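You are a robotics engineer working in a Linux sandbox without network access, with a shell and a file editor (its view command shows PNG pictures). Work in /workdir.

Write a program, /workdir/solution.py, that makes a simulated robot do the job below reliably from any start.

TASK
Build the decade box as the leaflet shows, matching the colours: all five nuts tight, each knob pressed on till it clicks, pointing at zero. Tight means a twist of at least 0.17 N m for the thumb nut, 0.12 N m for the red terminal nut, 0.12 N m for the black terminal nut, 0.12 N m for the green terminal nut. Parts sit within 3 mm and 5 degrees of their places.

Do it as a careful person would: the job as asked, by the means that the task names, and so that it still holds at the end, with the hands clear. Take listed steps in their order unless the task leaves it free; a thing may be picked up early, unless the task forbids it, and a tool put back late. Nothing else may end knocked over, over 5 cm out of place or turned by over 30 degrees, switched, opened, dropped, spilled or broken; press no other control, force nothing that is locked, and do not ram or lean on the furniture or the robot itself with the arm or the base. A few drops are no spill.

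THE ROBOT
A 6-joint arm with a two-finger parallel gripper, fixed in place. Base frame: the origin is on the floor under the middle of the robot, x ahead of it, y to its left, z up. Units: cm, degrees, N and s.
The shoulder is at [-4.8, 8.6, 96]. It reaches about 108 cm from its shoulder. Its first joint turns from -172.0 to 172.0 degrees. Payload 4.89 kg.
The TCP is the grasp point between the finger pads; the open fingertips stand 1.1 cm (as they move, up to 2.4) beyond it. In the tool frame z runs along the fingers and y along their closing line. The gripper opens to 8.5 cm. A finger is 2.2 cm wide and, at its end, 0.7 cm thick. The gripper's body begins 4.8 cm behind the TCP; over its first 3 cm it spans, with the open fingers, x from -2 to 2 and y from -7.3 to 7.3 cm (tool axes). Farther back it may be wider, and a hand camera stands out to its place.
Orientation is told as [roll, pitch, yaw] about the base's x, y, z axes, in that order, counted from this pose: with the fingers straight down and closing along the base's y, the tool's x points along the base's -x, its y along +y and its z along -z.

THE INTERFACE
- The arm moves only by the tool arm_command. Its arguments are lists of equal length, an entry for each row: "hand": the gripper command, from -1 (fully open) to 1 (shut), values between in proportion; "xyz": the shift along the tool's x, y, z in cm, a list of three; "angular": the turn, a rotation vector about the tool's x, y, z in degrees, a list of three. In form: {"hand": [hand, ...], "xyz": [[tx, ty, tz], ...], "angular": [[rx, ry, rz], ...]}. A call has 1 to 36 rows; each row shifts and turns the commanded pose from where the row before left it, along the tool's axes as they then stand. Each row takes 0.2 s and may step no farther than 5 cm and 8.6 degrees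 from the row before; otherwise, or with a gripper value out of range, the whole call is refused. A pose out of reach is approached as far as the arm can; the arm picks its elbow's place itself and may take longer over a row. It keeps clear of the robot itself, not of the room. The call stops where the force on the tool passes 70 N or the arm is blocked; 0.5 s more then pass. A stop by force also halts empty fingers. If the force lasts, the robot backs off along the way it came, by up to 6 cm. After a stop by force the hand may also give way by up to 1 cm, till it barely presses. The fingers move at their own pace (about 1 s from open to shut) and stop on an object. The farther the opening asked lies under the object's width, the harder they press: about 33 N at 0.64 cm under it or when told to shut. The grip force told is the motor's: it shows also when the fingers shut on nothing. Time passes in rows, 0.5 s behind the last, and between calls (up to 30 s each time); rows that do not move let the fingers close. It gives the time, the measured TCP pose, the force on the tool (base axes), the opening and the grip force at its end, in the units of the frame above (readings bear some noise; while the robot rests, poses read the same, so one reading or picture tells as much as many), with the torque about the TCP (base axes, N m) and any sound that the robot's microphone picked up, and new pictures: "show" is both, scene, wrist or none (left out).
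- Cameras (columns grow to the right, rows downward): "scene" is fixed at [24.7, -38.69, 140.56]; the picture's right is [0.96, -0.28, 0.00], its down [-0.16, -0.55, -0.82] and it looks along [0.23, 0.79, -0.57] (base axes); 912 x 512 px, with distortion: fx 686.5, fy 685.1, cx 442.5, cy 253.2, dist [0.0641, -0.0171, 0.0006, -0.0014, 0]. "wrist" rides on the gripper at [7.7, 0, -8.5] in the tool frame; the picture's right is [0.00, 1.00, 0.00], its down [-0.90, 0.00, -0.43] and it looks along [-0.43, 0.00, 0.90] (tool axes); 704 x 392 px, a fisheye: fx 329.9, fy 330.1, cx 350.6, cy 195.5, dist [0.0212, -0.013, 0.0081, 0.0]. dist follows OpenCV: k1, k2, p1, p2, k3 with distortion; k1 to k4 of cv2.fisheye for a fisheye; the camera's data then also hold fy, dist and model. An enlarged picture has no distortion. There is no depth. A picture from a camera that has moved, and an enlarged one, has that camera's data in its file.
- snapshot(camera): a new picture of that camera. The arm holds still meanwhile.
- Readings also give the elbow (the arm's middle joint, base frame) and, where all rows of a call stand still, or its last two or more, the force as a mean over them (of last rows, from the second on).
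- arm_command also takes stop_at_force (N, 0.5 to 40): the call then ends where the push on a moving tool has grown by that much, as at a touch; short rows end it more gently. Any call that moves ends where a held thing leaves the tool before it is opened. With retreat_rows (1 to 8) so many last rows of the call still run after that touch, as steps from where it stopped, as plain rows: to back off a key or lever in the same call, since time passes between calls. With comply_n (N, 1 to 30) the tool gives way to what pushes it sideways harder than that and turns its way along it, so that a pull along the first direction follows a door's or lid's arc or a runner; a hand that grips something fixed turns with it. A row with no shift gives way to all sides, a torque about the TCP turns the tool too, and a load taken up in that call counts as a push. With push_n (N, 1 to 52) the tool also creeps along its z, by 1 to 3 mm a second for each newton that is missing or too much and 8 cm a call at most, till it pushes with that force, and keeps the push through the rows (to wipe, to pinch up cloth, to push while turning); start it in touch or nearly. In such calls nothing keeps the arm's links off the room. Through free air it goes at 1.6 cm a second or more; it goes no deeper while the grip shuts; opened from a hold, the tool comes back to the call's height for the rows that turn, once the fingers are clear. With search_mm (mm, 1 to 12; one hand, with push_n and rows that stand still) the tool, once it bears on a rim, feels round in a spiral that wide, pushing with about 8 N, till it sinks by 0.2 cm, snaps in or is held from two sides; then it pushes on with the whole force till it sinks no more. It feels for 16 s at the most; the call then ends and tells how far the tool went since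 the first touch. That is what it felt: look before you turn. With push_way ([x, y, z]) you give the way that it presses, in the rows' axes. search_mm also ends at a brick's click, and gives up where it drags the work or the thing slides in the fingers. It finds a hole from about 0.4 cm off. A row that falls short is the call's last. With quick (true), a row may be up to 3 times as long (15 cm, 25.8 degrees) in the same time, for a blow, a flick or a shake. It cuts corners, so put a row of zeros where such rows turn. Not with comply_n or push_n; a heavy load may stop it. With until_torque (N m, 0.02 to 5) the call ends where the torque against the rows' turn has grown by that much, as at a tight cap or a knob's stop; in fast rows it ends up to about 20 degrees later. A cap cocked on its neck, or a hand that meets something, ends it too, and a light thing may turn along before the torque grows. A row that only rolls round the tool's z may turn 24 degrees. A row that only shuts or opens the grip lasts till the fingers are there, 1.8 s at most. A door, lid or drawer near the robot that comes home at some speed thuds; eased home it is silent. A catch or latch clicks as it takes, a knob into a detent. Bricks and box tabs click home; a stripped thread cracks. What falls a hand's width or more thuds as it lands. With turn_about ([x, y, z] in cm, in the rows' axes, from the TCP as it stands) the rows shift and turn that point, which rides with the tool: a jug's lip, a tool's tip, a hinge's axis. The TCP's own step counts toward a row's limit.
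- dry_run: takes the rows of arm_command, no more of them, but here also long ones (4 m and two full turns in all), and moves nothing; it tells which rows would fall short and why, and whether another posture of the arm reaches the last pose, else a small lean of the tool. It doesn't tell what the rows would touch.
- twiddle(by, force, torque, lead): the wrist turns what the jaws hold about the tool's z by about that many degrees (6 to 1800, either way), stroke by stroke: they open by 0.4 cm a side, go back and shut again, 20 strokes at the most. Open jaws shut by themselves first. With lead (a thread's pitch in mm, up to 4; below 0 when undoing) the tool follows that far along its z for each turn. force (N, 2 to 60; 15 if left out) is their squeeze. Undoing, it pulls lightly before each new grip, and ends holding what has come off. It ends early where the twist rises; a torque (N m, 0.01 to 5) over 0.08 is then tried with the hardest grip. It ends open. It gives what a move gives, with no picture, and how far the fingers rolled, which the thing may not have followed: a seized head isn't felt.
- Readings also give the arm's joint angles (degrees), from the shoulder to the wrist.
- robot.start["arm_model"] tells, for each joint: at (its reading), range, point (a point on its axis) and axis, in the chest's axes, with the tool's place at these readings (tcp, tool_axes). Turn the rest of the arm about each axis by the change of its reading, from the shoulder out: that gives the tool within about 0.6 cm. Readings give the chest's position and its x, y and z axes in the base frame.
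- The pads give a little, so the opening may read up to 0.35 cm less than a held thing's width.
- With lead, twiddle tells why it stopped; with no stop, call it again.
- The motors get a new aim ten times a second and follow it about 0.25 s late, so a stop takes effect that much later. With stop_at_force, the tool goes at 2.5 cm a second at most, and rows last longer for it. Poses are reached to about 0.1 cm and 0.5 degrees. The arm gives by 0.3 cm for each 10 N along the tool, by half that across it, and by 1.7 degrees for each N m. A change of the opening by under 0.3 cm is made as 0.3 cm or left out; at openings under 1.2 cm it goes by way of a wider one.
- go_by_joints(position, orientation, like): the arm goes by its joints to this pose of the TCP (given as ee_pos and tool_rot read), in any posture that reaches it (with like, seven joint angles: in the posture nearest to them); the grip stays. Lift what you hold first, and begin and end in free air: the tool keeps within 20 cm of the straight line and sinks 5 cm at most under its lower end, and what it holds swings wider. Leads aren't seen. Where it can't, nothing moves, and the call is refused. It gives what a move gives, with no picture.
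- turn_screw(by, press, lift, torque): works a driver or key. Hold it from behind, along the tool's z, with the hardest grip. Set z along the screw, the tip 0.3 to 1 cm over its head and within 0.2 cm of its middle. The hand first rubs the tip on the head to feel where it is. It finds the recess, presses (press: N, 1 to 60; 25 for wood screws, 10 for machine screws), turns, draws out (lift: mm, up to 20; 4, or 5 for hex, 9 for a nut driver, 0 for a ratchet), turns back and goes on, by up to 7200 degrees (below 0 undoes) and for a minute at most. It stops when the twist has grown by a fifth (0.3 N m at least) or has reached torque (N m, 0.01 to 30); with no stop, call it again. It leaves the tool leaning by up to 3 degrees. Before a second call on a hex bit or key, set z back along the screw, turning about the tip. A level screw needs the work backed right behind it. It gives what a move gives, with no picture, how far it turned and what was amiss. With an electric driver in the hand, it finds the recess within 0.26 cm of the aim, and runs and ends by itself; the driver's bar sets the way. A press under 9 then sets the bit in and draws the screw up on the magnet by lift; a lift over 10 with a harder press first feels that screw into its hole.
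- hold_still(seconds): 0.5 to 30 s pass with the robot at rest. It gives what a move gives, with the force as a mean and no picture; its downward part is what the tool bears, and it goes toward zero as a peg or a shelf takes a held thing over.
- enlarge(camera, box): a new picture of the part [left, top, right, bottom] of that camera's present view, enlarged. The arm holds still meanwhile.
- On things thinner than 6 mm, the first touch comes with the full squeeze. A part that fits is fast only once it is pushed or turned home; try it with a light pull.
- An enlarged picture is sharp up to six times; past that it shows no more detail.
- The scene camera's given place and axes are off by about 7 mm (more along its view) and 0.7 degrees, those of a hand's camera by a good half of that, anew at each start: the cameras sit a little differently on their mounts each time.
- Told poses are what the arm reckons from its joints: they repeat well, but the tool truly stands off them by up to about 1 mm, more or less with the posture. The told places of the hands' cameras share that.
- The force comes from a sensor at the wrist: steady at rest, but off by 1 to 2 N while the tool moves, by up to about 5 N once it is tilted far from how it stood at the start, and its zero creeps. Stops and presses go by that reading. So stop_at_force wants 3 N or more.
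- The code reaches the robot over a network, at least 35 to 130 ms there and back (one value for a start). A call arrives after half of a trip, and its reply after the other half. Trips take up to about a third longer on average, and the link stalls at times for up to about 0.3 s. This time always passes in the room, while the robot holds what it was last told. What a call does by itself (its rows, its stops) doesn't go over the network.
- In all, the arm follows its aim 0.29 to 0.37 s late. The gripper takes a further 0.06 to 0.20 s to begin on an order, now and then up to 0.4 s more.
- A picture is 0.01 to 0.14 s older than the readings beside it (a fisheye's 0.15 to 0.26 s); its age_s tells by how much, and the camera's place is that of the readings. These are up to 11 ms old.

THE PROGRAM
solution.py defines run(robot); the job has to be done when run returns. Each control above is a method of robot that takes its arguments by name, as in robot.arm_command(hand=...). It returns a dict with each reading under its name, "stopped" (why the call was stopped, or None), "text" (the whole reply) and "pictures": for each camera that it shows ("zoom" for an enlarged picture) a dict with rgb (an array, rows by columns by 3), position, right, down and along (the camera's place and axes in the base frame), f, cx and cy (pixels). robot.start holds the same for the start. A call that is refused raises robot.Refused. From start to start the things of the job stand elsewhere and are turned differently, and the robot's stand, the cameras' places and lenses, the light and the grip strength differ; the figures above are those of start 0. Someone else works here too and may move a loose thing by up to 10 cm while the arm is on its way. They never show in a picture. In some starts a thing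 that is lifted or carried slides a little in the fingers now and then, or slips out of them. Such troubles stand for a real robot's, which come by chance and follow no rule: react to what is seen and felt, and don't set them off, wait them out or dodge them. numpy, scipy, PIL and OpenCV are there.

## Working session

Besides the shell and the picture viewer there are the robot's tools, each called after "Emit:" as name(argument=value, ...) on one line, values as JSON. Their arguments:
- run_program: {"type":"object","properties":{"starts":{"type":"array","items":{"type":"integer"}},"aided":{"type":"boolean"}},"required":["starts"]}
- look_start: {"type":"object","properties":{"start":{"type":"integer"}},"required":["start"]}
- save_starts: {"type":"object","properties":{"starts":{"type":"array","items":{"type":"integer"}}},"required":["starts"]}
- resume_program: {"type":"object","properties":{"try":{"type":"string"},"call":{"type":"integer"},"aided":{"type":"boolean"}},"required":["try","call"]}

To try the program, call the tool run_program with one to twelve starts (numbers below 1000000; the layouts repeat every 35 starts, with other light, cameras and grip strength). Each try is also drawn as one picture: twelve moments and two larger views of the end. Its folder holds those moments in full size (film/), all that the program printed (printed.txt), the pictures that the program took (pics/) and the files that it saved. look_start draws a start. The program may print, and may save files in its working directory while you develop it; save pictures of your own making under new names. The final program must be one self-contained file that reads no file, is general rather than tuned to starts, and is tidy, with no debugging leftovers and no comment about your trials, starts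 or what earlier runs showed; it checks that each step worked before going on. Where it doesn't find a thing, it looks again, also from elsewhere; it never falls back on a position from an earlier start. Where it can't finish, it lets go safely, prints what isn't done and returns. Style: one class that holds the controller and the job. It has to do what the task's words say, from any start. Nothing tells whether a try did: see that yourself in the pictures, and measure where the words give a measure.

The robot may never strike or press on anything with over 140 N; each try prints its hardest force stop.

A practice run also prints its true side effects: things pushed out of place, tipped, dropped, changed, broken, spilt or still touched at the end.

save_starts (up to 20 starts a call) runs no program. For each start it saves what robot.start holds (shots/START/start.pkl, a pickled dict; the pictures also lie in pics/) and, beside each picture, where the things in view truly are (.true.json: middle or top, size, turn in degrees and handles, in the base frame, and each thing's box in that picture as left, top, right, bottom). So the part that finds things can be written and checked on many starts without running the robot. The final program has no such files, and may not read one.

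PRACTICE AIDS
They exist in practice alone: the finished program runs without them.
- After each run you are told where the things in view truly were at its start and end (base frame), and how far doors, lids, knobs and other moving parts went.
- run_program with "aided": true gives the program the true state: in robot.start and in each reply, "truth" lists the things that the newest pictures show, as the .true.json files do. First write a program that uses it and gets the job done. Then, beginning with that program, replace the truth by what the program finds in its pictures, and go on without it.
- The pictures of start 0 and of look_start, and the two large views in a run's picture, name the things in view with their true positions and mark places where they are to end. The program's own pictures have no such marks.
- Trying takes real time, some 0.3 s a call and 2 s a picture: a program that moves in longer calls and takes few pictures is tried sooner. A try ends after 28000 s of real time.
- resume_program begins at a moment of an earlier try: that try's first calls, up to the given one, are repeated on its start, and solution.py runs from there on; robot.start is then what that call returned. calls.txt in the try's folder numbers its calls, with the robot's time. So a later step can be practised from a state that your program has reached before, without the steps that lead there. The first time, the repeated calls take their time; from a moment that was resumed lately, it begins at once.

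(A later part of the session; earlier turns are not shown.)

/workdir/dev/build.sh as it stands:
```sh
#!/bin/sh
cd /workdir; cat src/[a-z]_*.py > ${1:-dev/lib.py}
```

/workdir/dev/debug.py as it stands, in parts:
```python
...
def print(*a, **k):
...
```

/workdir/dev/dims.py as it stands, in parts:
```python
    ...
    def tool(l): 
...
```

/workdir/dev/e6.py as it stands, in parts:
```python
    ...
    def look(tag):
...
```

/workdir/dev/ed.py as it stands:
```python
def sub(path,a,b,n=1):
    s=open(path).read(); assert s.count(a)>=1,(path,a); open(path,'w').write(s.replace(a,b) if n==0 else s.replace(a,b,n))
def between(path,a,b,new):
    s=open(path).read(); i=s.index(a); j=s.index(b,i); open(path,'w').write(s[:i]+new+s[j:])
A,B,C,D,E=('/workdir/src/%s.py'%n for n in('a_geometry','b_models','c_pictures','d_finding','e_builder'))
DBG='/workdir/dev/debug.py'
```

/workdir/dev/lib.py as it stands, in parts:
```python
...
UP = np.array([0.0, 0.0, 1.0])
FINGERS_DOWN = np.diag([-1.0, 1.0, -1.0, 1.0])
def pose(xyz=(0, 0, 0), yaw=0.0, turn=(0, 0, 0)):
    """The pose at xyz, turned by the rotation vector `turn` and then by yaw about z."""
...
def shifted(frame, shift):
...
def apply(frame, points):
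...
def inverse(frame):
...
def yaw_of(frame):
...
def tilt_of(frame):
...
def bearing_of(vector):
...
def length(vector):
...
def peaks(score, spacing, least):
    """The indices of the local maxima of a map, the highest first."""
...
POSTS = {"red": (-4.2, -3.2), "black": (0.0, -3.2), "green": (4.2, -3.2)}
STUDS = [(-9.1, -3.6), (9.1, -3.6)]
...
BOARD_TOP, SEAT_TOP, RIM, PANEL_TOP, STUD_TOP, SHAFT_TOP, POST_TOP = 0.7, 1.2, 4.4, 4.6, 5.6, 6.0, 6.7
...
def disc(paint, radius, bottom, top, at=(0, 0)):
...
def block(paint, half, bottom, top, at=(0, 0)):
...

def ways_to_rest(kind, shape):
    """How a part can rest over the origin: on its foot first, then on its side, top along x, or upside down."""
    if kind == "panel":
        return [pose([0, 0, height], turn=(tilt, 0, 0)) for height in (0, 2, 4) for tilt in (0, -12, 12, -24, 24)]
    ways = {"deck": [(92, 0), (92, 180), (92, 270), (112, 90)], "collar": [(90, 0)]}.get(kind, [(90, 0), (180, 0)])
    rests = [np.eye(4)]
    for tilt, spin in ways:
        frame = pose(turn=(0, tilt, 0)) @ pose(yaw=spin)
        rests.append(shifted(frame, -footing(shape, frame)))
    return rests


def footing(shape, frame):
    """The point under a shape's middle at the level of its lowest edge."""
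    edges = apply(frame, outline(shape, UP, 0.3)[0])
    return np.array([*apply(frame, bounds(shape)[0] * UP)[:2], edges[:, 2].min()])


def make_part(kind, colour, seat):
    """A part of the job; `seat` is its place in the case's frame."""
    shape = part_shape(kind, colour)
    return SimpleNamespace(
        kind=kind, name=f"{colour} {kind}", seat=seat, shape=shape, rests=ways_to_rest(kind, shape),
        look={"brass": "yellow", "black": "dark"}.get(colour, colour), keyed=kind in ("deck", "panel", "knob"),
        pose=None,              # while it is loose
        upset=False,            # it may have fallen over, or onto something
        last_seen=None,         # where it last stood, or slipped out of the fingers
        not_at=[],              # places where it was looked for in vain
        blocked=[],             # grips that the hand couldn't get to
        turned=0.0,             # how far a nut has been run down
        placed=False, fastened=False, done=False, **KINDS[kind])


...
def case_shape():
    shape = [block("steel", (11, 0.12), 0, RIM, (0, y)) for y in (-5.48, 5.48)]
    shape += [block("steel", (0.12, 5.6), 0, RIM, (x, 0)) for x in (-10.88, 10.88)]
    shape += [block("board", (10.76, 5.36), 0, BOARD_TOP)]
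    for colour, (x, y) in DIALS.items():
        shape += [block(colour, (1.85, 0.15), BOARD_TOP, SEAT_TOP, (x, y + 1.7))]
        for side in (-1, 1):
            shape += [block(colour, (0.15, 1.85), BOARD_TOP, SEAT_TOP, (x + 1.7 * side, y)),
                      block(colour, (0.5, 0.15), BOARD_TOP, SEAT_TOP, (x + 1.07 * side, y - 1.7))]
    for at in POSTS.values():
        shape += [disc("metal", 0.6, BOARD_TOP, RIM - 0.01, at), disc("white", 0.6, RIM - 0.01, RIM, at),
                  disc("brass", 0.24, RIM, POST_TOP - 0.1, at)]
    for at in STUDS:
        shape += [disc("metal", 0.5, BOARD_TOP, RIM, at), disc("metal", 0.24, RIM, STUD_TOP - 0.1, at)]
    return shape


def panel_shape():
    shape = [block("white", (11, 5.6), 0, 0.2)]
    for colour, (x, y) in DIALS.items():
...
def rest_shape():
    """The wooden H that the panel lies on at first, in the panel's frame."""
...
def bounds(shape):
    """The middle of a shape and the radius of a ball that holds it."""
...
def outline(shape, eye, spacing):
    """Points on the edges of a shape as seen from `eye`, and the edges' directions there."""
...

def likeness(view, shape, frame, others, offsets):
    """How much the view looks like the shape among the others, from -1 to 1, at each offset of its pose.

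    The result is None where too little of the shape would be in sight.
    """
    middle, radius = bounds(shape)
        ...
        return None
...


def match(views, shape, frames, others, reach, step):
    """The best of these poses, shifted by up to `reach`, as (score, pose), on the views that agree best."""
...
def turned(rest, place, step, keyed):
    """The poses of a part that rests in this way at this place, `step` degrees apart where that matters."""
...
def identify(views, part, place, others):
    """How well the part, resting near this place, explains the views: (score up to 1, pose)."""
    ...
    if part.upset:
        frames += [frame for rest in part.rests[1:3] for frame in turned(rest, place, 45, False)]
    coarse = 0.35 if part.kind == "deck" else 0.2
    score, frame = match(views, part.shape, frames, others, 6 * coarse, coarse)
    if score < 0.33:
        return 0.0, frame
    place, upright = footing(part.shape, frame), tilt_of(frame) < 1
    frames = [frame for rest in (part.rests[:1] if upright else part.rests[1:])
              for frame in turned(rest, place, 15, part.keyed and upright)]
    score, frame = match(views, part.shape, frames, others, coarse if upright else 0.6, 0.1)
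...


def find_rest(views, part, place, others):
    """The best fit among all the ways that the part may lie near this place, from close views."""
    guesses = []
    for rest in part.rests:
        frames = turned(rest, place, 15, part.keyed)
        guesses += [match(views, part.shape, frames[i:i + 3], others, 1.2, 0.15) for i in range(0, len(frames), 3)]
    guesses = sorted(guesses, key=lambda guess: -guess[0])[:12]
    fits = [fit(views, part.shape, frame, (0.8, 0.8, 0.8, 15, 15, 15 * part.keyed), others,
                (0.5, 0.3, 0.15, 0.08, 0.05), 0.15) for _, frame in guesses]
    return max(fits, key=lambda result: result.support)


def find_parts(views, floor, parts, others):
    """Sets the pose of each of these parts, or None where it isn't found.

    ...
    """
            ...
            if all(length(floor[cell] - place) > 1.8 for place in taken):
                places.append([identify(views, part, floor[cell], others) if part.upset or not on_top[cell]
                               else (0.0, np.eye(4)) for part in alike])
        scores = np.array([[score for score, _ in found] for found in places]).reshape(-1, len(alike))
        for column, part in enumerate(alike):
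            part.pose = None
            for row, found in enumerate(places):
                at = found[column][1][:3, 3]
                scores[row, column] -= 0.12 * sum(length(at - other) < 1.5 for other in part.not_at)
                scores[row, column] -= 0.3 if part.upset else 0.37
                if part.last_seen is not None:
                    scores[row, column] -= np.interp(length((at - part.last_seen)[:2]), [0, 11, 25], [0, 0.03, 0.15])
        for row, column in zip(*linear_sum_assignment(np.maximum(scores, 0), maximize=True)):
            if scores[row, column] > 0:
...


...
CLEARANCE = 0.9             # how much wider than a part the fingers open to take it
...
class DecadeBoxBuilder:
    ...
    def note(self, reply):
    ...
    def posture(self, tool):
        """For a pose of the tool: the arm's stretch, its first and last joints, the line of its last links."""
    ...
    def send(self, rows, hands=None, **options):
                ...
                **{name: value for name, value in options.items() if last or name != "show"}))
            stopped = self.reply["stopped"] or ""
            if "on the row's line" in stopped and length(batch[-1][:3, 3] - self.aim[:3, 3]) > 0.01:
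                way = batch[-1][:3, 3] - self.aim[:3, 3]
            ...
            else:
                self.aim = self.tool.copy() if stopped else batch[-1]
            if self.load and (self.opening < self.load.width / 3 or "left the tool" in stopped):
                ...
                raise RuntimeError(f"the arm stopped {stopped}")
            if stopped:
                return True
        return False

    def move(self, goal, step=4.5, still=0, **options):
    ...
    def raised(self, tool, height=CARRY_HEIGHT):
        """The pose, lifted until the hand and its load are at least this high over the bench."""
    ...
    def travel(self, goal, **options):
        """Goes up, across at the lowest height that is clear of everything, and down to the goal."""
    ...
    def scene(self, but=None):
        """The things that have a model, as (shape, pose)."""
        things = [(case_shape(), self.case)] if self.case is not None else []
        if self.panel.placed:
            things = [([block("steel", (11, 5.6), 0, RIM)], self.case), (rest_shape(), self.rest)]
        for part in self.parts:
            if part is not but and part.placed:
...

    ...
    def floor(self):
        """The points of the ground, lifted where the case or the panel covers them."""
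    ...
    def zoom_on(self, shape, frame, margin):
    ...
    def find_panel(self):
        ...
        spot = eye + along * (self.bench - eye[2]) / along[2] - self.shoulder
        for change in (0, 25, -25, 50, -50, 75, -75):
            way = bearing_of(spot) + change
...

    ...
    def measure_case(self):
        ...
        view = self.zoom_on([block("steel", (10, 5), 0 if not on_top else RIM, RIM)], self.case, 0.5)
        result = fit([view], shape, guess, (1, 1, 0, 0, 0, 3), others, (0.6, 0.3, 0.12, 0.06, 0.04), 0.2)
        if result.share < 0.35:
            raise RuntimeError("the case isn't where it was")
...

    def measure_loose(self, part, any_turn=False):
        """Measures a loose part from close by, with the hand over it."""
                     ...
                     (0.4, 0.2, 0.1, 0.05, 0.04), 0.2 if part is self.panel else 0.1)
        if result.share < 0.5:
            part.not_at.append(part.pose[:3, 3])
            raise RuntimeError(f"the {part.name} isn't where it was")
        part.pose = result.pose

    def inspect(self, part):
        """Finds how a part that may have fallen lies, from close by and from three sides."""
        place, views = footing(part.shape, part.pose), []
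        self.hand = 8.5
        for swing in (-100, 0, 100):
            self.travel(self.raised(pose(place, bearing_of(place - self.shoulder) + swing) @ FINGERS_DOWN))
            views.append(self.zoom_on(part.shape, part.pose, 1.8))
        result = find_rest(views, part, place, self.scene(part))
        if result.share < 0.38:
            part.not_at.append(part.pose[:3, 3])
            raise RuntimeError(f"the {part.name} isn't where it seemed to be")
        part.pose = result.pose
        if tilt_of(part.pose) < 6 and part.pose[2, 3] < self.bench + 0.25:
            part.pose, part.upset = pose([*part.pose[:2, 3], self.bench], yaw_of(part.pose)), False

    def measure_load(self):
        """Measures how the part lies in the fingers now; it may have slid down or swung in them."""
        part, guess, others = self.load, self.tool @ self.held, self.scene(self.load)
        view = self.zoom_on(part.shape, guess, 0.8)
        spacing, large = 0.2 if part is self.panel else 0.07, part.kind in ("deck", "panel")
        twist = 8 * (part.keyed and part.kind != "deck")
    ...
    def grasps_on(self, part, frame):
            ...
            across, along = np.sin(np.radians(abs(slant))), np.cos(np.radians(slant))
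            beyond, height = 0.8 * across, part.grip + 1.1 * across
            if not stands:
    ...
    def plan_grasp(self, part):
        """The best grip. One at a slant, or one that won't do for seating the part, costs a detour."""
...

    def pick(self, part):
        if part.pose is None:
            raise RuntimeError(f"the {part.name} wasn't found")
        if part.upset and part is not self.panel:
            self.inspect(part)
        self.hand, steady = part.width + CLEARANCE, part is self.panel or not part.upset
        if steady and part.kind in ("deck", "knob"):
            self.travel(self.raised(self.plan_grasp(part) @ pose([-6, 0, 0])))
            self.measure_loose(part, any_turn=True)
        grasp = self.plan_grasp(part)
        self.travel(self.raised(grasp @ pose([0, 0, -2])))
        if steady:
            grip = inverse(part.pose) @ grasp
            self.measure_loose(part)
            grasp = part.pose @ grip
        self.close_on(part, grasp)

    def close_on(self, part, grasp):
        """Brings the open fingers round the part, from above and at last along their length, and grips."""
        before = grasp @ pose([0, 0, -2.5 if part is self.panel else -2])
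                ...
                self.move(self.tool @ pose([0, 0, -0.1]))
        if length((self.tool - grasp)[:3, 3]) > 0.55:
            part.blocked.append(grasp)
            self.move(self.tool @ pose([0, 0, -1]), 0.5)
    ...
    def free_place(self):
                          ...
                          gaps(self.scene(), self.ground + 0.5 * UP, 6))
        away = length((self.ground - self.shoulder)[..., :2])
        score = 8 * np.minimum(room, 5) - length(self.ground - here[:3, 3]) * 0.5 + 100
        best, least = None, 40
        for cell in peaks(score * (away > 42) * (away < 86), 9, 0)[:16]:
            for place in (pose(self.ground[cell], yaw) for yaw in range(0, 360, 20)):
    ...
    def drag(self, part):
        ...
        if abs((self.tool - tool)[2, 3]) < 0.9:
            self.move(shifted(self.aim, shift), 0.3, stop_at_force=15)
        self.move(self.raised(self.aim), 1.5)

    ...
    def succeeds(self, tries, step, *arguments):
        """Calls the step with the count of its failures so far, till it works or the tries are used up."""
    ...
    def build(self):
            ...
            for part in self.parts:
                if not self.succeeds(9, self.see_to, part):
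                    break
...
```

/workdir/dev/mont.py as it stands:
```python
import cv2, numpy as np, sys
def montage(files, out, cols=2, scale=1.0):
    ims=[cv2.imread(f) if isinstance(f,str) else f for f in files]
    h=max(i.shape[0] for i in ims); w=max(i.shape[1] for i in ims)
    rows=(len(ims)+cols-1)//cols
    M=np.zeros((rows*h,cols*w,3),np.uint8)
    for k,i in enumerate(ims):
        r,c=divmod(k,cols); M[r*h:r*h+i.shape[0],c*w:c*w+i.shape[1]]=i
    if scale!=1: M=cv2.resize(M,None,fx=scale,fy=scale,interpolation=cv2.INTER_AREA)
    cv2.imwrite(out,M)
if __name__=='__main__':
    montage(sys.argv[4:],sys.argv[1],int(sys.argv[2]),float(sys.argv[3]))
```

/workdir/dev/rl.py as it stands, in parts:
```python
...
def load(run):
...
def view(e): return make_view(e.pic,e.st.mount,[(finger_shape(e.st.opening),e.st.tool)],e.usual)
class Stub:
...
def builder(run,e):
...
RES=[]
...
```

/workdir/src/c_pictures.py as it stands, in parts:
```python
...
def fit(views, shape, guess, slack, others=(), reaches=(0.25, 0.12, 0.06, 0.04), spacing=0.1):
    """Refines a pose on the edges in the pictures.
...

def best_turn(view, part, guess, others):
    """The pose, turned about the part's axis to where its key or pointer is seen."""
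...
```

View /tmp/v.png

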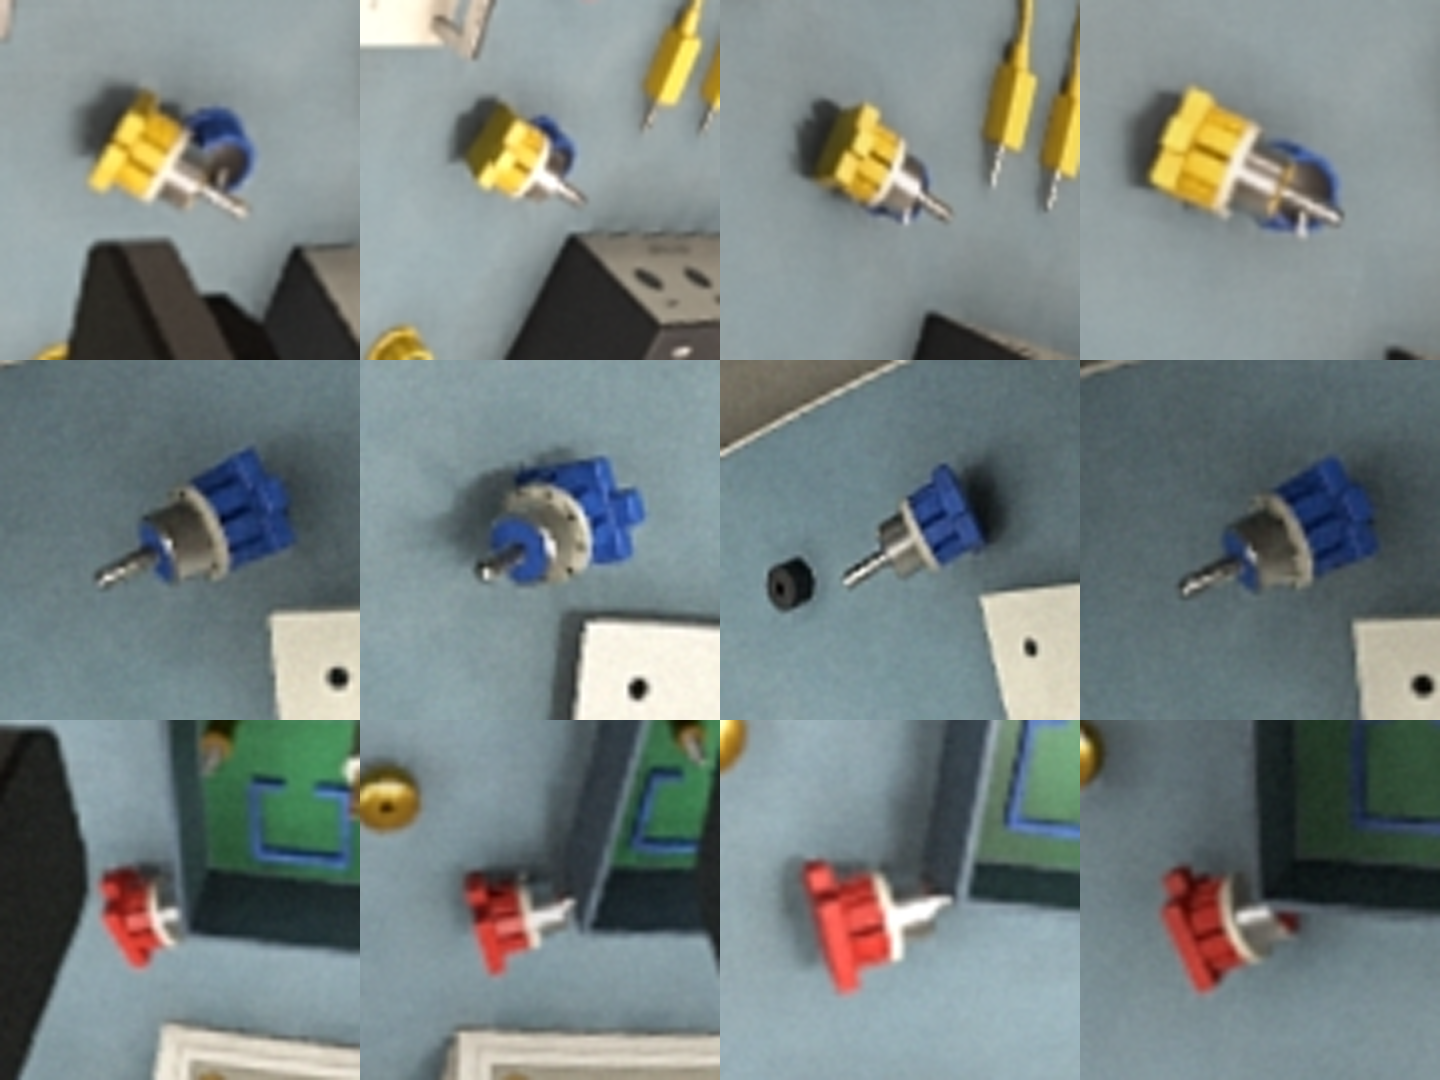

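```bash
cd /workdir/dev; cat > _a.py <<'E'
from rl import *
import glob
rows=[]
for run in ('020_start16','020_start4','020_start8','018_start16','020_start14'):
    calls=pickle.load(open(f'/workdir/runs/{run}/calls.pkl','rb')); b=DecadeBoxBuilder(Stub(int(run.split('start')[1])))
    for n,name,tag,k,r in calls:
        if 'joint angles' in r:
            b.note(r); e=np.radians(r['joint angles'][3]); true=np.sqrt(42.5**2+39.2**2+2*42.5*39.2*np.cos(e))
            rows.append((tilt_of(b.tool@FINGERS_DOWN),true,b.posture(b.tool).stretch-true,b.posture(b.tool).roll-r['joint angles'][6]))
            if run=='020_start16' and 20<=n<=25: print(n,tag,r['ee_pos'],r['tool_rot'],np.round(rows[-1],2))
R=np.array(rows)
for lo,hi in((0,2),(2,20),(20,45),(45,70)):
    m=(R[:,0]>=lo)&(R[:,0]<hi)&(R[:,1]>70)
    if m.any(): print(lo,hi,m.sum(),np.percentile(R[m,2],[0,50,100]),np.percentile(R[m,3],[0,50,100]))
E
python3 _a.py; grep -n -m3 -A12 "install red deck" ../runs/020_start16/debug.txt | cut -c1-170 | head -30
```

```text
20 pick [74.41, 73.23, 84.86] [0.1, -40.0, 8.9] [40.   79.21  0.01 -0.03]
22 pick [74.19, 73.6, 80.74] [0.0, -40.2, -2.0] [40.2  81.22  0.   -0.  ]
23 pick [75.1, 73.44, 79.29] [0.0, -40.1, -2.0] [40.1  81.69  0.01  0.04]
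24 pick [74.95, 73.6, 79.89] [0.1, -40.3, -2.1] [40.3  81.69 -0.    0.08]
25 take_stock [74.96, 73.59, 79.87] [0.0, -40.2, -2.0] [40.2  81.69  0.01 -0.06]
0 2 703 [-0.104  0.002  0.064] [-0.118  0.005  0.109]
2 20 26 [-0.041  0.008  0.048] [-0.112  0.029  0.104]
20 45 42 [-0.032  0.011  0.071] [-0.067  0.002  0.081]
45 70 31 [-0.097 -0.008  0.041] [-0.074 -0.004  0.097]
4:install red deck t 39.6 #17
5-  pick red deck t 39.6 #17
6-    grasp [75.636 73.413 79.149] yaw 5 lean 40 crowd 0.05 stretch 80.9 roll 33 0.3s
7-      fit measure_loose 13 [-0.002  0.102  0.   ] [ 0.    0.   -1.06] share 0.67 92
8-      fit measure_loose 13 [0.024 0.1   0.   ] [0.   0.   0.07] share 0.70 99
9-      fit measure_loose 13 [0.049 0.09  0.   ] [ 0.    0.   -1.15] share 0.69 97
10-      fit measure_loose 13 [0.071 0.074 0.   ] [ 0.    0.   -1.07] share 0.60 101
11-      fit measure_loose 13 [0.088 0.053 0.   ] [ 0.    0.   -2.53] share 0.63 100
12-      fit measure_loose 13 [0.099 0.029 0.   ] [ 0.    0.   -1.43] share 0.70 96
13-      fit measure_loose 13 [0.103 0.001 0.   ] [ 0.    0.   -1.31] share 0.69 93
14-      fit measure_loose 13 [ 0.1   -0.024  0.   ] [0.   0.   0.29] share 0.67 98
15-      fit measure_loose 13 [ 0.09  -0.049  0.   ] [ 0.    0.   -0.87] share 0.76 87
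16-      fit measure_loose 13 [ 0.074 -0.07   0.   ] [0.   0.   1.18] share 0.68 92
--
40:install red deck t 91.7 #32
41-  pick red deck t 91.7 #32
42-  inspect red deck t 91.7 #32
43-      think [77.153 73.667 76.784] tilt 0 heading 0
44-      TRUE red switch deck [77.1, 73.6, 76.7] 107.0 0 [74.0, 79.3]
45-    grasp [75.783 73.439 79.089] yaw -173 lean 40 crowd 0.14 stretch 80.7 roll -150 0.1s
46-      fit measure_loose 24 [-0.02   0.036  0.   ] [  0.     0.   -13.15] share 0.83 299
47-      fit measure_loose 24 [-0.008  0.044  0.   ] [0.   0.   6.37] share 0.64 289
48-      fit measure_loose 24 [0.002 0.043 0.   ] [0.   0.   6.51] share 0.63 306
49-      fit measure_loose 24 [0.014 0.042 0.   ] [ 0.    0.   -2.56] share 0.62 305
50-      fit measure_loose 24 [0.021 0.036 0.   ] [ 0.    0.   16.81] share 0.85 301
51-      fit measure_loose 24 [0.03  0.029 0.   ] [0.   0.   1.85] share 0.85 300
52-      fit measure_loose 24 [0.036 0.02  0.   ] [  0.     0.   -13.14] share 0.84 302
```

```bash
cd /workdir/dev; cat > _e.py <<'E'
from ed import *
# ---- models
between(B,'def ways_to_rest','def make_part','''def ways_to_rest(kind, shape):
    """How a part can rest over the origin: on its foot first, then on its side, top along x, or upside down."""
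    if kind == "panel":
        return [pose([0, 0, height], turn=(tilt, 0, 0)) for height in (0, 2, 4) for tilt in (0, -12, 12, -24, 24)]
    ways = {"deck": [(92, 0), (92, 180), (92, 270), (112, 90)], "collar": [(90, 0)]}.get(kind, [(90, 0), (180, 0)])
    return [np.eye(4), *(tipped(shape, tilt, spin) for tilt, spin in ways)]


def ways_to_lean(kind, shape):
    """How a part may have come to lean on something, or to stop on an edge."""
    if kind == "deck":
        return [tipped(shape, tilt, spin) for tilt in (50, 25, 72) for spin in (0, 90, 180, 270)]
    return [tipped(shape, tilt, 0) for tilt in (45, 135)]


def tipped(shape, tilt, spin):
    frame = pose(turn=(0, tilt, 0)) @ pose(yaw=spin)
    return shifted(frame, -footing(shape, frame))


def footing(shape, frame):
    """The point under the bulk of a shape at the level of its lowest edge."""
    bulk = np.average([solid.middle for solid in shape], axis=0, weights=[solid.half.prod() for solid in shape])
    lowest = apply(frame, outline(shape, UP, 0.3)[0])[:, 2].min() if tilt_of(frame) > 0.1 else frame[2, 3]
    return np.array([*apply(frame, bulk * UP)[:2], lowest])


''')
sub(B,'''        kind=kind, name=f"{colour} {kind}", seat=seat, shape=shape, rests=ways_to_rest(kind, shape),
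''','''        kind=kind, name=f"{colour} {kind}", seat=seat, shape=shape,
        rests=ways_to_rest(kind, shape), leans=ways_to_lean(kind, shape),
''')
sub(B,'''    for at in POSTS.values():
        shape += [disc("metal", 0.6, BOARD_TOP, RIM - 0.01, at), disc("white", 0.6, RIM - 0.01, RIM, at),
                  disc("brass", 0.24, RIM, POST_TOP - 0.1, at)]
    for at in STUDS:
        shape += [disc("metal", 0.5, BOARD_TOP, RIM, at), disc("metal", 0.24, RIM, STUD_TOP - 0.1, at)]
    return shape
''','''    for at in POSTS.values():
        shape += [disc("metal", 0.6, BOARD_TOP, RIM - 0.01, at), disc("white", 0.6, RIM - 0.01, RIM, at)]
    return shape + [disc("metal", 0.5, BOARD_TOP, RIM, at) for at in STUDS] + pin_shape()


def pin_shape():
    """The threaded ends of the posts and studs, which stand out of the panel."""
    return [*(disc("brass", 0.24, RIM, POST_TOP - 0.1, at) for at in POSTS.values()),
            *(disc("metal", 0.24, RIM, STUD_TOP - 0.1, at) for at in STUDS)]
''')
# ---- pictures
between(C,'def best_turn','def likeness','''def best_turn(views, part, guess, others):
    """The pose, turned about the part's axis to where its key or pointer is seen."""
    fits = [fit(views, part.shape, guess @ pose(yaw=yaw), (0.3, 0.3, 0, 0, 0, 15), others, (0.3, 0.12, 0.06))
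            for yaw in range(0, 360, 15) if part.keyed]
    return max(fits, key=lambda result: result.support).pose if fits else guess


''')
# ---- finding
sub(D,'''        frames += [frame for rest in part.rests[1:3] for frame in turned(rest, place, 45, False)]''',
'''        frames += [frame for rest in part.rests[1:3] + part.leans[:1] for frame in turned(rest, place, 45, False)]''')
sub(D,'''    frames = [frame for rest in (part.rests[:1] if upright else part.rests[1:])
''','''    frames = [frame for rest in (part.rests[:1] if upright else part.rests[1:] + part.leans[:2])
''')
between(D,'def find_rest','def find_parts','''def find_rest(views, part, place, others):
    """The best fit among all the ways that the part may lie near this place, from close views."""
    guesses, reach = [], 0.7 * bounds(part.shape)[1]
    for rest in part.rests + part.leans:
        frames = turned(rest, place, 15, part.keyed)
        guesses += [match(views, part.shape, frames[i:i + 4], others, reach, reach / 9)
                    for i in range(0, len(frames), 4)]
    guesses = sorted(guesses, key=lambda guess: -guess[0])[:14]
    fits = [fit(views, part.shape, frame, (0.8, 0.8, 0.8, 15, 15, 15 * part.keyed), others,
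                (0.5, 0.5, 0.3, 0.15, 0.08, 0.05), 0.15) for _, frame in guesses]
    return max(fits, key=lambda result: result.support)


''')
between(D,'''            for row, found in enumerate(places):
                at =''','''        for row, column in zip(''','''            for row, found in enumerate(places):
                scores[row, column] = belief(part, *found[column])
''')
sub(D,'''                places.append([identify(views, part, floor[cell], others) if part.upset or not on_top[cell]
                               else (0.0, np.eye(4)) for part in alike])
        scores = np.array([[score for score, _ in found] for found in places]).reshape(-1, len(alike))
        for column, part in enumerate(alike):
            part.pose = None
            for row, found in enumerate(places):
                scores[row, column] = belief(part, *found[column])
        for row, column in zip(*linear_sum_assignment(np.maximum(scores, 0), maximize=True)):
            if scores[row, column] > 0:
''','''                places.append([identify(views, part, floor[cell], others) if part.upset or not on_top[cell]
                               else (0.0, np.eye(4)) for part in alike])
        scores = np.reshape([[belief(part, *seen) for part, seen in zip(alike, found)] for found in places],
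                            (-1, len(alike)))
        for row, column in zip(*linear_sum_assignment(np.maximum(scores, 0), maximize=True)):
            if scores[row, column] > 0:
''')
sub(D,'def find_parts(views, floor, parts, others):\n    """Sets the pose of each of these parts, or None where it isn\'t found.','''def belief(part, score, frame):
    """Above zero where a sighting with this score is worth going to.

    Near where a part fell, any spot of its colour is worth a closer look.
    """
    at = footing(part.shape, frame)
    away = 0 if part.last_seen is None else length((at - part.last_seen)[:2])
    if part.upset and part.last_seen is not None and away < 12:
        score = max(score, 0.34 + score / 10)
    doubt = 0.12 * sum(length(at - other) < 2 for other in part.not_at) + np.interp(away, [0, 11, 25], [0, 0.03, 0.15])
    return score - doubt - (0.3 if part.upset else 0.37)


def find_parts(views, floor, parts, others):
    """Sets the pose of each of these parts that is found.''')
sub(D,'''    if score < 0.33:
        return 0.0, frame''','''    if score < 0.33:
        return score / 2, frame''')
# ---- builder
sub(E,'''            stopped = self.reply["stopped"] or ""
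''','''            stopped, short = self.reply["stopped"] or "", "out of reach" in self.reply["text"]
''')
sub(E,'''self.tool.copy() if stopped else batch[-1]''','''self.tool.copy() if stopped or short else batch[-1]''')
sub(E,'''            if stopped:
                return True
        return False
''','''            if short and length((self.tool - batch[-1])[:3, 3]) > 1:
                raise RuntimeError("the arm couldn't get there")
            if stopped:
                return True
        return False
''')
sub(E,'''[([block("steel", (11, 5.6), 0, RIM)], self.case), (rest_shape(), self.rest)]''','''[([block("steel", (11, 5.6), 0, RIM), *pins], self.case), (rest_shape(), self.rest)]''')
sub(E,'''        if self.panel.placed:
            things = [(''','''        if self.panel.placed:
            pins = [pin for pin in pin_shape() if but is None or length(pin.middle[:2] - but.seat) > 0.1 or but.upset]
            things = [(''')
sub(E,'for change in (0, 25, -25, 50, -50, 75, -75):','for change in (0, 25, 50, -25, -50):')
sub(E,'''        result = fit([view], shape, guess, (1, 1, 0, 0, 0, 3), others, (0.6, 0.3, 0.12, 0.06, 0.04), 0.2)
''','''        result = max((fit([view], shape, guess, (1, 1, 0, 0, 0, 3), others, (*coarse, 0.12, 0.06, 0.04), 0.2)
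                      for coarse in ((0.6, 0.3), ())), key=lambda result: result.support)
''')
sub(E,'best_turn(view, part, guess, others)','best_turn([view], part, guess, others)')
sub(E,'''        if result.share < 0.5:
            part.not_at.append(part.pose[:3, 3])
''','''        if result.share < 0.5:
''')
between(E,'    def inspect(self, part):','    def measure_load','''    def inspect(self, part):
        """Finds how a part that may have fallen lies, from close by and from three sides."""
        place, others, views = footing(part.shape, part.pose), self.scene(part), []
        self.hand = 8.5
        for swing in (-100, 0, 100):
            self.travel(self.raised(pose(place, bearing_of(place - self.shoulder) + swing) @ FINGERS_DOWN))
            views.append(self.zoom_on([disc("bench", bounds(part.shape)[1], 0, 2)], pose(place), 1.5))
        result = find_rest(views, part, place, others)
        if result.share < 0.38:
            part.not_at.append(place)
            raise RuntimeError(f"the {part.name} isn't where it seemed to be")
        part.pose, part.not_at = result.pose, []
        height = footing(part.shape, part.pose)[2] - self.bench
        if height < 0.3 and tilt_of(part.pose) < 6:
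            upright = pose([*part.pose[:2, 3], self.bench], yaw_of(part.pose))
            part.pose, part.upset = best_turn(views, part, upright, others), False
        elif height < 0.3:
            part.pose = shifted(part.pose, -height * UP)

''')
sub(E,'beyond, height = 0.8 * across, part.grip + 1.1 * across','beyond, height = min(1.1 * across, 0.8), part.grip + 1.1 * across')
between(E,'    def pick(self, part):','    def close_on','''    def pick(self, part):
        if part.pose is None:
            part.not_at.clear()
            raise RuntimeError(f"the {part.name} wasn't found")
        inspected = part.upset and part is not self.panel
        if inspected:
            self.inspect(part)
        self.hand = part.width + CLEARANCE
        if not inspected and part.kind in ("deck", "knob"):
            self.travel(self.raised(self.plan_grasp(part) @ pose([-6, 0, 0])))
            self.measure_loose(part, any_turn=True)
        grasp, planned = self.plan_grasp(part), part.pose
        self.travel(self.raised(grasp @ pose([0, 0, -2])))
        if not inspected:
            self.measure_loose(part)
        moved = part.pose @ inverse(planned) if part is self.panel else pose((part.pose - planned)[:3, 3])
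        self.close_on(part, moved @ grasp)

''')
sub(E,'''        if length((self.tool - grasp)[:3, 3]) > 0.55:
''','''        if length((self.tool - grasp)[:3, 3]) > 0.55 or "leant on" in self.reply["text"]:
''')
sub(E,'''        away = length((self.ground - self.shoulder)[..., :2])
''','''        away = length((self.ground - self.shoulder)[..., :2])
        usable = (away > 42) & (away < 86) & (room > 2.5) & (length((self.ground - here[:3, 3])[..., :2]) > 3)
''')
sub(E,'peaks(score * (away > 42) * (away < 86), 9, 0)','peaks(score * usable, 9, 0)')
sub(E,'''            self.move(shifted(self.aim, shift), 0.3, stop_at_force=15)
''','''            self.move(shifted(self.tool, -0.3 * UP), 0.15, still=1)
            self.move(shifted(self.aim, shift), 0.3, stop_at_force=20)
''')
sub(E,'self.succeeds(9, self.see_to, part)','self.succeeds(15, self.see_to, part)')
E
python3 _e.py; ./build.sh; cd ..; (OMP_NUM_THREADS=1 timeout 550 python3 dev/t4.py none 0 '024_*' '020_start11' 2>&1 | cut -c1-250)
```

```text
024_start106 0 17s  LOW 0.55 0.40 brass thumb nut  MARGIN 0.55 0.40 brass thumb nut
024_start113 0 18s  LOW 0.57 0.26 yellow knob  MARGIN 0.65 0.47 green collar
024_start117 0 19s  LOW 0.55 0.45 red collar  MARGIN 0.55 0.45 red collar
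024_start121 0 17s  LOW 0.63 0.39 brass thumb nut  MARGIN 0.63 0.43 red collar
024_start123 0 19s  LOW 0.52 0.42 red collar  MARGIN 0.52 0.42 red collar
024_start39 0 18s  LOW 0.59 0.43 red collar  MARGIN 0.59 0.43 red collar
024_start41 0 16s  LOW 0.60 0.00 yellow knob  MARGIN 0.61 0.43 brass thumb nut
024_start43 0 17s  LOW 0.51 0.38 red terminal nut  MARGIN 0.54 0.42 red collar
024_start72 0 17s  LOW 0.52 0.31 brass thumb nut  MARGIN 0.53 0.41 red collar
024_start77 0 18s  LOW 0.54 0.35 brass thumb nut  MARGIN 0.56 0.40 red collar
024_start83 0 16s  LOW 0.54 0.00 yellow knob  MARGIN 0.58 0.40 red collar
024_start84 0 17s  LOW 0.61 0.26 yellow knob  MARGIN 0.64 0.42 red collar
020_start11 0 23s  LOW 0.60 0.29 yellow knob  MARGIN 0.60 0.42 red collarTraceback (most recent call last):
  File "/workdir/dev/_e.py", line 52, in <module>
    between(C,'def best_turn','def likeness','''def best_turn(views, part, guess, others):
    ~~~~~~~^^^^^^^^^^^^^^^^^^^^^^^^^^^^^^^^^^^^^^^^^^^^^^^^^^^^^^^^^^^^^^^^^^^^^^^^^^^^^^^
        """The pose, turned about the part's axis to where its key or pointer is seen."""
        ^^^^^^^^^^^^^^^^^^^^^^^^^^^^^^^^^^^^^^^^^^^^^^^^^^^^^^^^^^^^^^^^^^^^^^^^^^^^^^^^^
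    ...<4 lines>...
    
    
    ''')
    ^^^^
  File "/workdir/dev/ed.py", line 4, in between
    s=open(path).read(); i=s.index(a); j=s.index(b,i); open(path,'w').write(s[:i]+new+s[j:])
                                         ~~~~~~~^^^^^
ValueError: substring not found
```

```bash
cd /workdir/dev; grep -n "def best_turn\|def likeness\|^# ---" ../src/*.py; python3 - <<'E'
s=open('_e.py').read()
i=s.index('# ---- pictures'); j=s.index('# ---- finding')
s='from ed import *\n'+'''sub(C,'def best_turn(view, part','def best_turn(views, part'); sub(C,'fits = [fit([view], part.shape, guess @ pose(yaw=yaw)','fits = [fit(views, part.shape, guess @ pose(yaw=yaw)')\n'''+s[j:]
open('_e.py','w').write(s)
E
python3 _e.py && ./build.sh && cat t6.py
```

```text
../src/a_geometry.py:15:# ---------------------------------------------------------------- geometry
../src/b_models.py:1:# ---------------------------------------------------------------- models of the things
../src/c_pictures.py:1:# ---------------------------------------------------------------- pictures
../src/c_pictures.py:187:def best_turn(view, part, guess, others):
../src/d_finding.py:1:def likeness(view, shape, frame, others, offsets):
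../src/d_finding.py:45:# ---------------------------------------------------------------- finding the things
../src/e_builder.py:1:# ---------------------------------------------------------------- the robot and the job
# replay inspect: t6.py run [which]
from rl import *
def true_of(e,name):
    return [(t['centre'],t['yaw'],t['tilt'],t['foot_top_z']) for t in e.truth or [] if all(n in t['name'] for n in name.replace('brass','').split())]
def inspections(run):
    L=load(run); i=0; out=[]
    while i<len(L):
        if L[i].tag=='inspect': out.append(i); i+=3
        else: i+=1
    names=[l.split('inspect ')[1].split(' t ')[0] for l in open(f'/workdir/runs/{run}/debug.txt') if l.startswith('  inspect')]
    return L,list(zip(out,names))
def replay(run,L,i,name,pic=True):
    e=L[i]; b=builder(run,e); tool=L[i+1].st.tool
    p=min((p for p in b.parts if p.name==name and p.pose is not None),key=lambda p:length((p.pose-tool)[:2,3])); views=[view(x) for x in L[i:i+3]]
    t0=time.time(); r=find_rest(views,p,footing(p.shape,p.pose),b.scene(p)); c=apply(r.pose,bounds(p.shape)[0])
    tr=sorted(true_of(L[i+2],name),key=lambda t:length(np.array(t[0])-c))[:1]
    print(run,i,name,'share %.2f'%r.share,c.round(1),'tilt %.0f head %.0f'%(tilt_of(r.pose),bearing_of(r.pose[:3,2])),'TRUE',tr,'%.0fs'%(time.time()-t0),flush=True)
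    return [draw(x,[SimpleNamespace(pose=r.pose,edges=[ed for ed in r.edges if ed.view is v])]) for x,v in zip(L[i:i+3],views)]
if __name__=='__main__':
    ims=[]
    for a in sys.argv[1:]:
        run,*w=a.split(':'); L,I=inspections(run)
        for j,(i,name) in enumerate(I):
            if not w or str(j) in w[0].split(','): ims+=replay(run,L,i,name)
    ims=[cv2.resize(m,(400,400)) for m in ims]; cv2.imwrite('/tmp/v.png',np.vstack([np.hstack(ims[i:i+3]) for i in range(0,min(len(ims),12),3)]))
```

```bash
cd /workdir/dev; cat > _e.py <<'E'
from ed import *
sub(E,'''            pins = [pin for pin in pin_shape() if but is None or length(pin.middle[:2] - but.seat) > 0.1 or but.upset]
''','')
sub(E,'RIM), *pins]','RIM), *pin_shape()]')
E
python3 _e.py && ./build.sh; export OMP_NUM_THREADS=1; (timeout 560 python3 t6.py 020_start10 020_start11 020_start17 020_start12 020_start13 020_start2 020_start16 > /tmp/o1.txt 2>&1 &  timeout 560 python3 t6.py 020_start8:0,1,2,3,4,8,9,12 020_start14:0,1,2,3,4,5,6 > /tmp/o2.txt 2>&1; wait); cat /tmp/o1.txt /tmp/o2.txt | cut -c1-190
```

```text
020_start10 23 red deck share 0.79 [86.1 29.4 75.5] tilt 91 head 112 TRUE [([86.1, 29.5, 75.4], 112.0, 92, [73.9, 77.0])] 7s
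020_start11 35 yellow deck share 0.80 [58.4 64.6 76.5] tilt 0 head -142 TRUE [([58.5, 64.6, 76.7], -7.0, 0, [74.0, 79.3])] 6s
020_start11 90 yellow deck share 0.70 [59.5 67.4 76.8] tilt 59 head 75 TRUE [([59.5, 67.5, 76.9], -15.0, 59, [73.9, 79.8])] 7s
020_start17 67 blue deck share 0.75 [44.6 34.2 77. ] tilt 50 head -76 TRUE [([44.6, 34.1, 77.0], -166.0, 50, [73.9, 80.1])] 7s
020_start17 86 blue deck share 0.76 [44.6 34.2 77. ] tilt 50 head -76 TRUE [([44.6, 34.1, 77.0], -166.0, 50, [73.9, 80.1])] 7s
020_start12 20 red deck share 0.80 [53.7 59.7 76.7] tilt 0 head -24 TRUE [([53.8, 59.6, 76.7], 146.0, 0, [74.0, 79.3])] 8s
020_start12 43 green deck share 0.62 [72.3 46.7 75.8] tilt 92 head -105 TRUE [([72.4, 46.5, 75.8], 165.0, 92, [73.9, 77.7])] 8s
020_start12 52 green deck share 0.63 [72.3 46.7 75.8] tilt 91 head -105 TRUE [([72.4, 46.5, 75.8], 165.0, 92, [73.9, 77.7])] 8s
020_start12 63 green deck share 0.61 [72.3 46.7 75.8] tilt 92 head -105 TRUE [([72.4, 46.5, 75.8], 165.0, 92, [73.9, 77.7])] 8s
020_start12 80 green deck share 0.64 [72.3 46.7 75.8] tilt 92 head -106 TRUE [([72.4, 46.5, 75.8], 165.0, 92, [73.9, 77.7])] 7s
020_start12 91 green deck share 0.63 [72.3 46.7 75.8] tilt 92 head -105 TRUE [([72.4, 46.5, 75.8], 165.0, 92, [73.9, 77.7])] 7s
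020_start12 100 green deck share 0.68 [72.4 46.6 75.8] tilt 92 head -103 TRUE [([72.5, 46.5, 75.8], 167.0, 92, [73.9, 77.7])] 7s
020_start12 117 green deck share 0.63 [72.4 46.6 75.9] tilt 92 head -103 TRUE [([72.5, 46.5, 75.8], 167.0, 92, [73.9, 77.7])] 7s
020_start12 120 green deck share 0.70 [59.8 31.  75.8] tilt 92 head -120 TRUE [([59.8, 30.9, 75.8], 151.0, 92, [73.8, 77.7])] 7s
020_start12 123 green deck share 0.81 [59.7 31.9 76.6] tilt 0 head -153 TRUE [([59.7, 31.9, 76.7], 179.0, 0, [74.0, 79.3])] 6s
020_start12 211 black terminal nut share 0.77 [71.8 33.9 74.9] tilt 86 head 99 TRUE [([71.8, 33.8, 74.9], 9.0, 90, [73.8, 76.0])] 3s
020_start12 214 black terminal nut share 0.86 [72.6 28.3 75. ] tilt 90 head -180 TRUE [([72.6, 28.2, 74.9], 90.0, 90, [73.8, 76.0])] 3s
020_start12 217 black terminal nut share 0.92 [73.7 28.3 75.1] tilt 0 head -159 TRUE [([73.7, 28.1, 75.0], -3.0, 0, [74.0, 76.1])] 3s
020_start12 255 green knob share 0.83 [51.9 59.3 74.9] tilt 0 head -144 TRUE [] 3s
020_start13 20 red deck share 0.89 [59.1 70.6 76.7] tilt 0 head -66 TRUE [([59.1, 70.5, 76.7], 126.0, 0, [74.0, 79.3])] 6s
020_start13 51 blue deck share 0.81 [48.5 70.4 75.5] tilt 92 head 113 TRUE [([48.4, 70.4, 75.4], 114.0, 92, [73.9, 77.0])] 6s
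020_start13 54 blue deck share 0.77 [44.2 64.3 75.5] tilt 92 head 120 TRUE [([44.1, 64.3, 75.4], 120.0, 92, [73.8, 77.0])] 6s
020_start13 57 blue deck share 0.83 [44.2 62.  76.7] tilt 0 head 8 TRUE [([44.2, 62.0, 76.7], -83.0, 0, [74.0, 79.3])] 6s
020_start13 85 brass thumb nut share 0.80 [66.9 16.4 74.9] tilt 1 head 155 TRUE [([66.8, 16.4, 74.8], -4.0, 0, [74.0, 75.6])] 2s
020_start13 95 brass thumb nut share 0.93 [63.5 21.  74.9] tilt 0 head -3 TRUE [([63.5, 21.0, 74.8], -3.0, 0, [74.0, 75.6])] 2s
020_start13 107 brass thumb nut share 0.96 [63.9 21.3 74.8] tilt 0 head -75 TRUE [([63.8, 21.3, 74.8], -4.0, 0, [74.0, 75.6])] 2s
020_start13 117 brass thumb nut share 0.97 [57.8 29.1 74.9] tilt 0 head 158 TRUE [([57.7, 29.1, 74.8], 7.0, 0, [74.0, 75.6])] 3s
020_start13 134 red collar share 0.95 [55.7 24.6 74.7] tilt 0 head -109 TRUE [([55.6, 24.6, 74.6], 77.0, 0, [74.0, 75.2])] 3s
020_start13 182 green terminal nut share 0.64 [46.9 14.4 75.1] tilt 179 head -150 TRUE [([46.8, 14.4, 75.1], -150.0, 180, [74.0, 76.1])] 3s
020_start13 185 green terminal nut share 0.84 [51.3 17.5 75. ] tilt 89 head 100 TRUE [([51.3, 17.5, 74.9], -170.0, 90, [73.8, 75.9])] 3s
020_start13 188 green terminal nut share 0.91 [51.8 16.9 75.1] tilt 0 head 15 TRUE [([51.7, 16.9, 75.0], 166.0, 0, [74.0, 76.1])] 3s
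020_start13 211 yellow knob share 0.82 [54.9 60.1 75. ] tilt 179 head 11 TRUE [([54.8, 60.1, 74.9], -44.0, 180, [74.0, 75.7])] 3s
020_start13 214 yellow knob share 0.87 [58.6 65.2 75.3] tilt 90 head 140 TRUE [([58.6, 65.2, 75.2], -130.0, 90, [73.8, 76.7])] 4s
020_start13 217 yellow knob share 0.92 [59.6 64.8 75. ] tilt 0 head -148 TRUE [([59.6, 64.8, 74.9], 151.0, 0, [74.0, 75.7])] 3s
020_start13 242 blue knob share 0.65 [58.8 38.7 79.6] tilt 1 head -127 TRUE [] 4s
020_start2 27 yellow deck share 0.53 [46.1 51.8 76.5] tilt 1 head -108 TRUE [([46.1, 51.9, 76.7], -24.0, 0, [74.0, 79.3])] 6s
020_start16 21 red deck share 0.68 [77.1 73.7 76.6] tilt 1 head -166 TRUE [([77.1, 73.6, 76.7], 107.0, 0, [74.0, 79.3])] 6s
020_start16 26 red deck share 0.82 [55.1 64.2 76.6] tilt 0 head 84 TRUE [([55.1, 64.3, 76.7], 122.0, 0, [74.0, 79.3])] 6s
020_start16 79 red collar share 0.95 [59.  44.6 74.6] tilt 0 head 63 TRUE [([59.0, 44.7, 74.6], 115.0, 0, [74.0, 75.2])] 2s
020_start8 21 red deck share 0.72 [60.1 63.5 75.6] tilt 92 head 86 TRUE [([60.1, 63.6, 75.8], -4.0, 92, [73.9, 77.7])] 7s
020_start8 24 red deck share 0.74 [45.3 64.9 75.6] tilt 92 head 119 TRUE [([45.3, 65.0, 75.8], 29.0, 92, [73.8, 77.7])] 6s
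020_start8 27 red deck share 0.72 [45.3 64.9 75.5] tilt 92 head 119 TRUE [([45.2, 65.0, 75.8], 29.0, 92, [73.8, 77.7])] 6s
020_start8 30 red deck share 0.75 [45.2 64.9 75.6] tilt 92 head 119 TRUE [([45.2, 65.0, 75.8], 29.0, 92, [73.8, 77.7])] 7s
020_start8 33 red deck share 0.73 [45.2 64.9 75.6] tilt 92 head 120 TRUE [([45.2, 65.0, 75.8], 30.0, 92, [73.8, 77.7])] 6s
020_start8 51 red deck share 0.61 [37.  58.8 75.4] tilt 92 head 80 TRUE [([37.3, 58.9, 75.8], -11.0, 92, [73.8, 77.7])] 7s
020_start8 54 red deck share 0.87 [36.4 57.9 76.4] tilt 0 head 31 TRUE [([36.4, 58.0, 76.7], -31.0, 0, [74.0, 79.3])] 6s
020_start8 148 red terminal nut share 0.82 [46.6 16.4 74.7] tilt 90 head 7 TRUE [([46.6, 16.4, 74.9], -83.0, 90, [73.7, 76.1])] 3s
020_start14 21 red deck share 0.72 [39.2 52.7 75.7] tilt 91 head -84 TRUE [([39.2, 52.7, 75.8], -174.0, 92, [73.9, 77.7])] 6s
020_start14 24 red deck share 0.65 [38.3 61.8 75.7] tilt 91 head -102 TRUE [([38.3, 61.9, 75.8], 169.0, 92, [73.8, 77.7])] 7s
020_start14 33 red deck share 0.81 [38.6 62.7 76.5] tilt 0 head 36 TRUE [([38.6, 62.7, 76.7], 166.0, 0, [74.0, 79.3])] 6s
020_start14 46 red deck share 0.74 [38.7 62.7 76.5] tilt 0 head 43 TRUE [([38.7, 62.7, 76.7], 168.0, 0, [74.0, 79.3])] 6s
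020_start14 57 red deck share 0.69 [34.3 64.1 75.3] tilt 91 head 167 TRUE [([34.2, 64.1, 75.4], -13.0, 92, [73.9, 77.0])] 6s
020_start14 60 red deck share 0.83 [38.3 56.7 76.5] tilt 0 head 40 TRUE [([38.3, 56.8, 76.7], 144.0, 0, [74.0, 79.3])] 6s
020_start14 89 blue deck share 0.62 [52.8 38.1 78.1] tilt 0 head -73 TRUE [([52.8, 38.2, 78.3], -86.0, 0, [75.6, 81.0])] 8s
```

```bash
cd /workdir/dev; cat > _e.py <<'E'
from ed import *
between(E,'''        part.pose, part.not_at = result.pose, []
''','    def measure_load','''        height = footing(part.shape, result.pose)[2] - self.bench
        part.pose, part.not_at = shifted(result.pose, -height * (height < 0.3) * UP), []
        if tilt_of(part.pose) < 6:
            part.pose, part.upset = pose(footing(part.shape, part.pose), yaw_of(part.pose)), height > 0.3
        if tilt_of(part.pose) < 35:
            part.pose = best_turn(views, part, part.pose, others)

''')
E
python3 _e.py && ./build.sh; cat > _a.py <<'E'
from rl import *
import glob
for run in sorted(r.split('/')[-1] for a in sys.argv[1:] for r in glob.glob('/workdir/runs/'+a)):
    L=load(run); out=[]
    for e in L:
        if e.tag=='measure_load' and 'knob' in e.st.load:
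            b=builder(run,e); v=view(e); b.zoom_on=lambda *a: v
            try: b.measure_load()
            except RuntimeError as x: out.append('X'); continue
            P=b.tool@b.held; RES.clear(); Q=best_turn([v],b.load,P,b.scene(b.load))
            ys=np.array([yaw_of(inverse(P)@r.pose) for r in RES]); s=np.array([r.support for r in RES])
            out.append('%.0f(%d)'%(yaw_of(inverse(P)@Q),s[abs(ys)<10].max()-s[abs(ys)>20].max()))
    print(run,*out,flush=True)
E
export OMP_NUM_THREADS=1; (timeout 560 python3 _a.py '018_*' > /tmp/o1.txt 2>&1 & timeout 560 python3 _a.py '020_*' > /tmp/o2.txt 2>&1; wait); cat /tmp/o1.txt /tmp/o2.txt
```

```text
018_start0 -0(16) 0(14) -0(18) 0(19)
018_start1 0(19) 0(17) 0(14) -0(15)
018_start10
018_start15 -0(18) -0(16) 0(28) 0(22)
018_start16 0(17) -0(14) -0(14) 0(18)
018_start19 0(12) 0(9) -0(4) 1(14)
018_start2
018_start3 0(14) -0(11) 0(12) 0(15)
018_start4 -0(9) -0(14) 0(14)
018_start5 -0(18) 0(16) 0(18) 2(10)
018_start6 -0(23) -0(23) -0(21) -0(22)
018_start7 -0(11) 0(17) -0(14) -0(21)
020_start0 1(22) 0(12) 0(22) -0(21)
020_start10
020_start11
020_start12 -0(22) 0(23) 0(21) 0(23)
020_start13 -0(5) 0(12) 0(10) 0(16)
020_start14 0(24) -0(14) -0(24) -0(18) 0(21)
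020_start16 0(15) 0(18) 0(19) -0(21)
020_start17
020_start2 -0(24) 0(20) 0(24) 0(20)
020_start4 -0(14) 0(10) -0(14) 0(6)
020_start8 0(22) -0(18) 0(15)
020_start9 0(18) 0(18) 0(13) -0(20)
```

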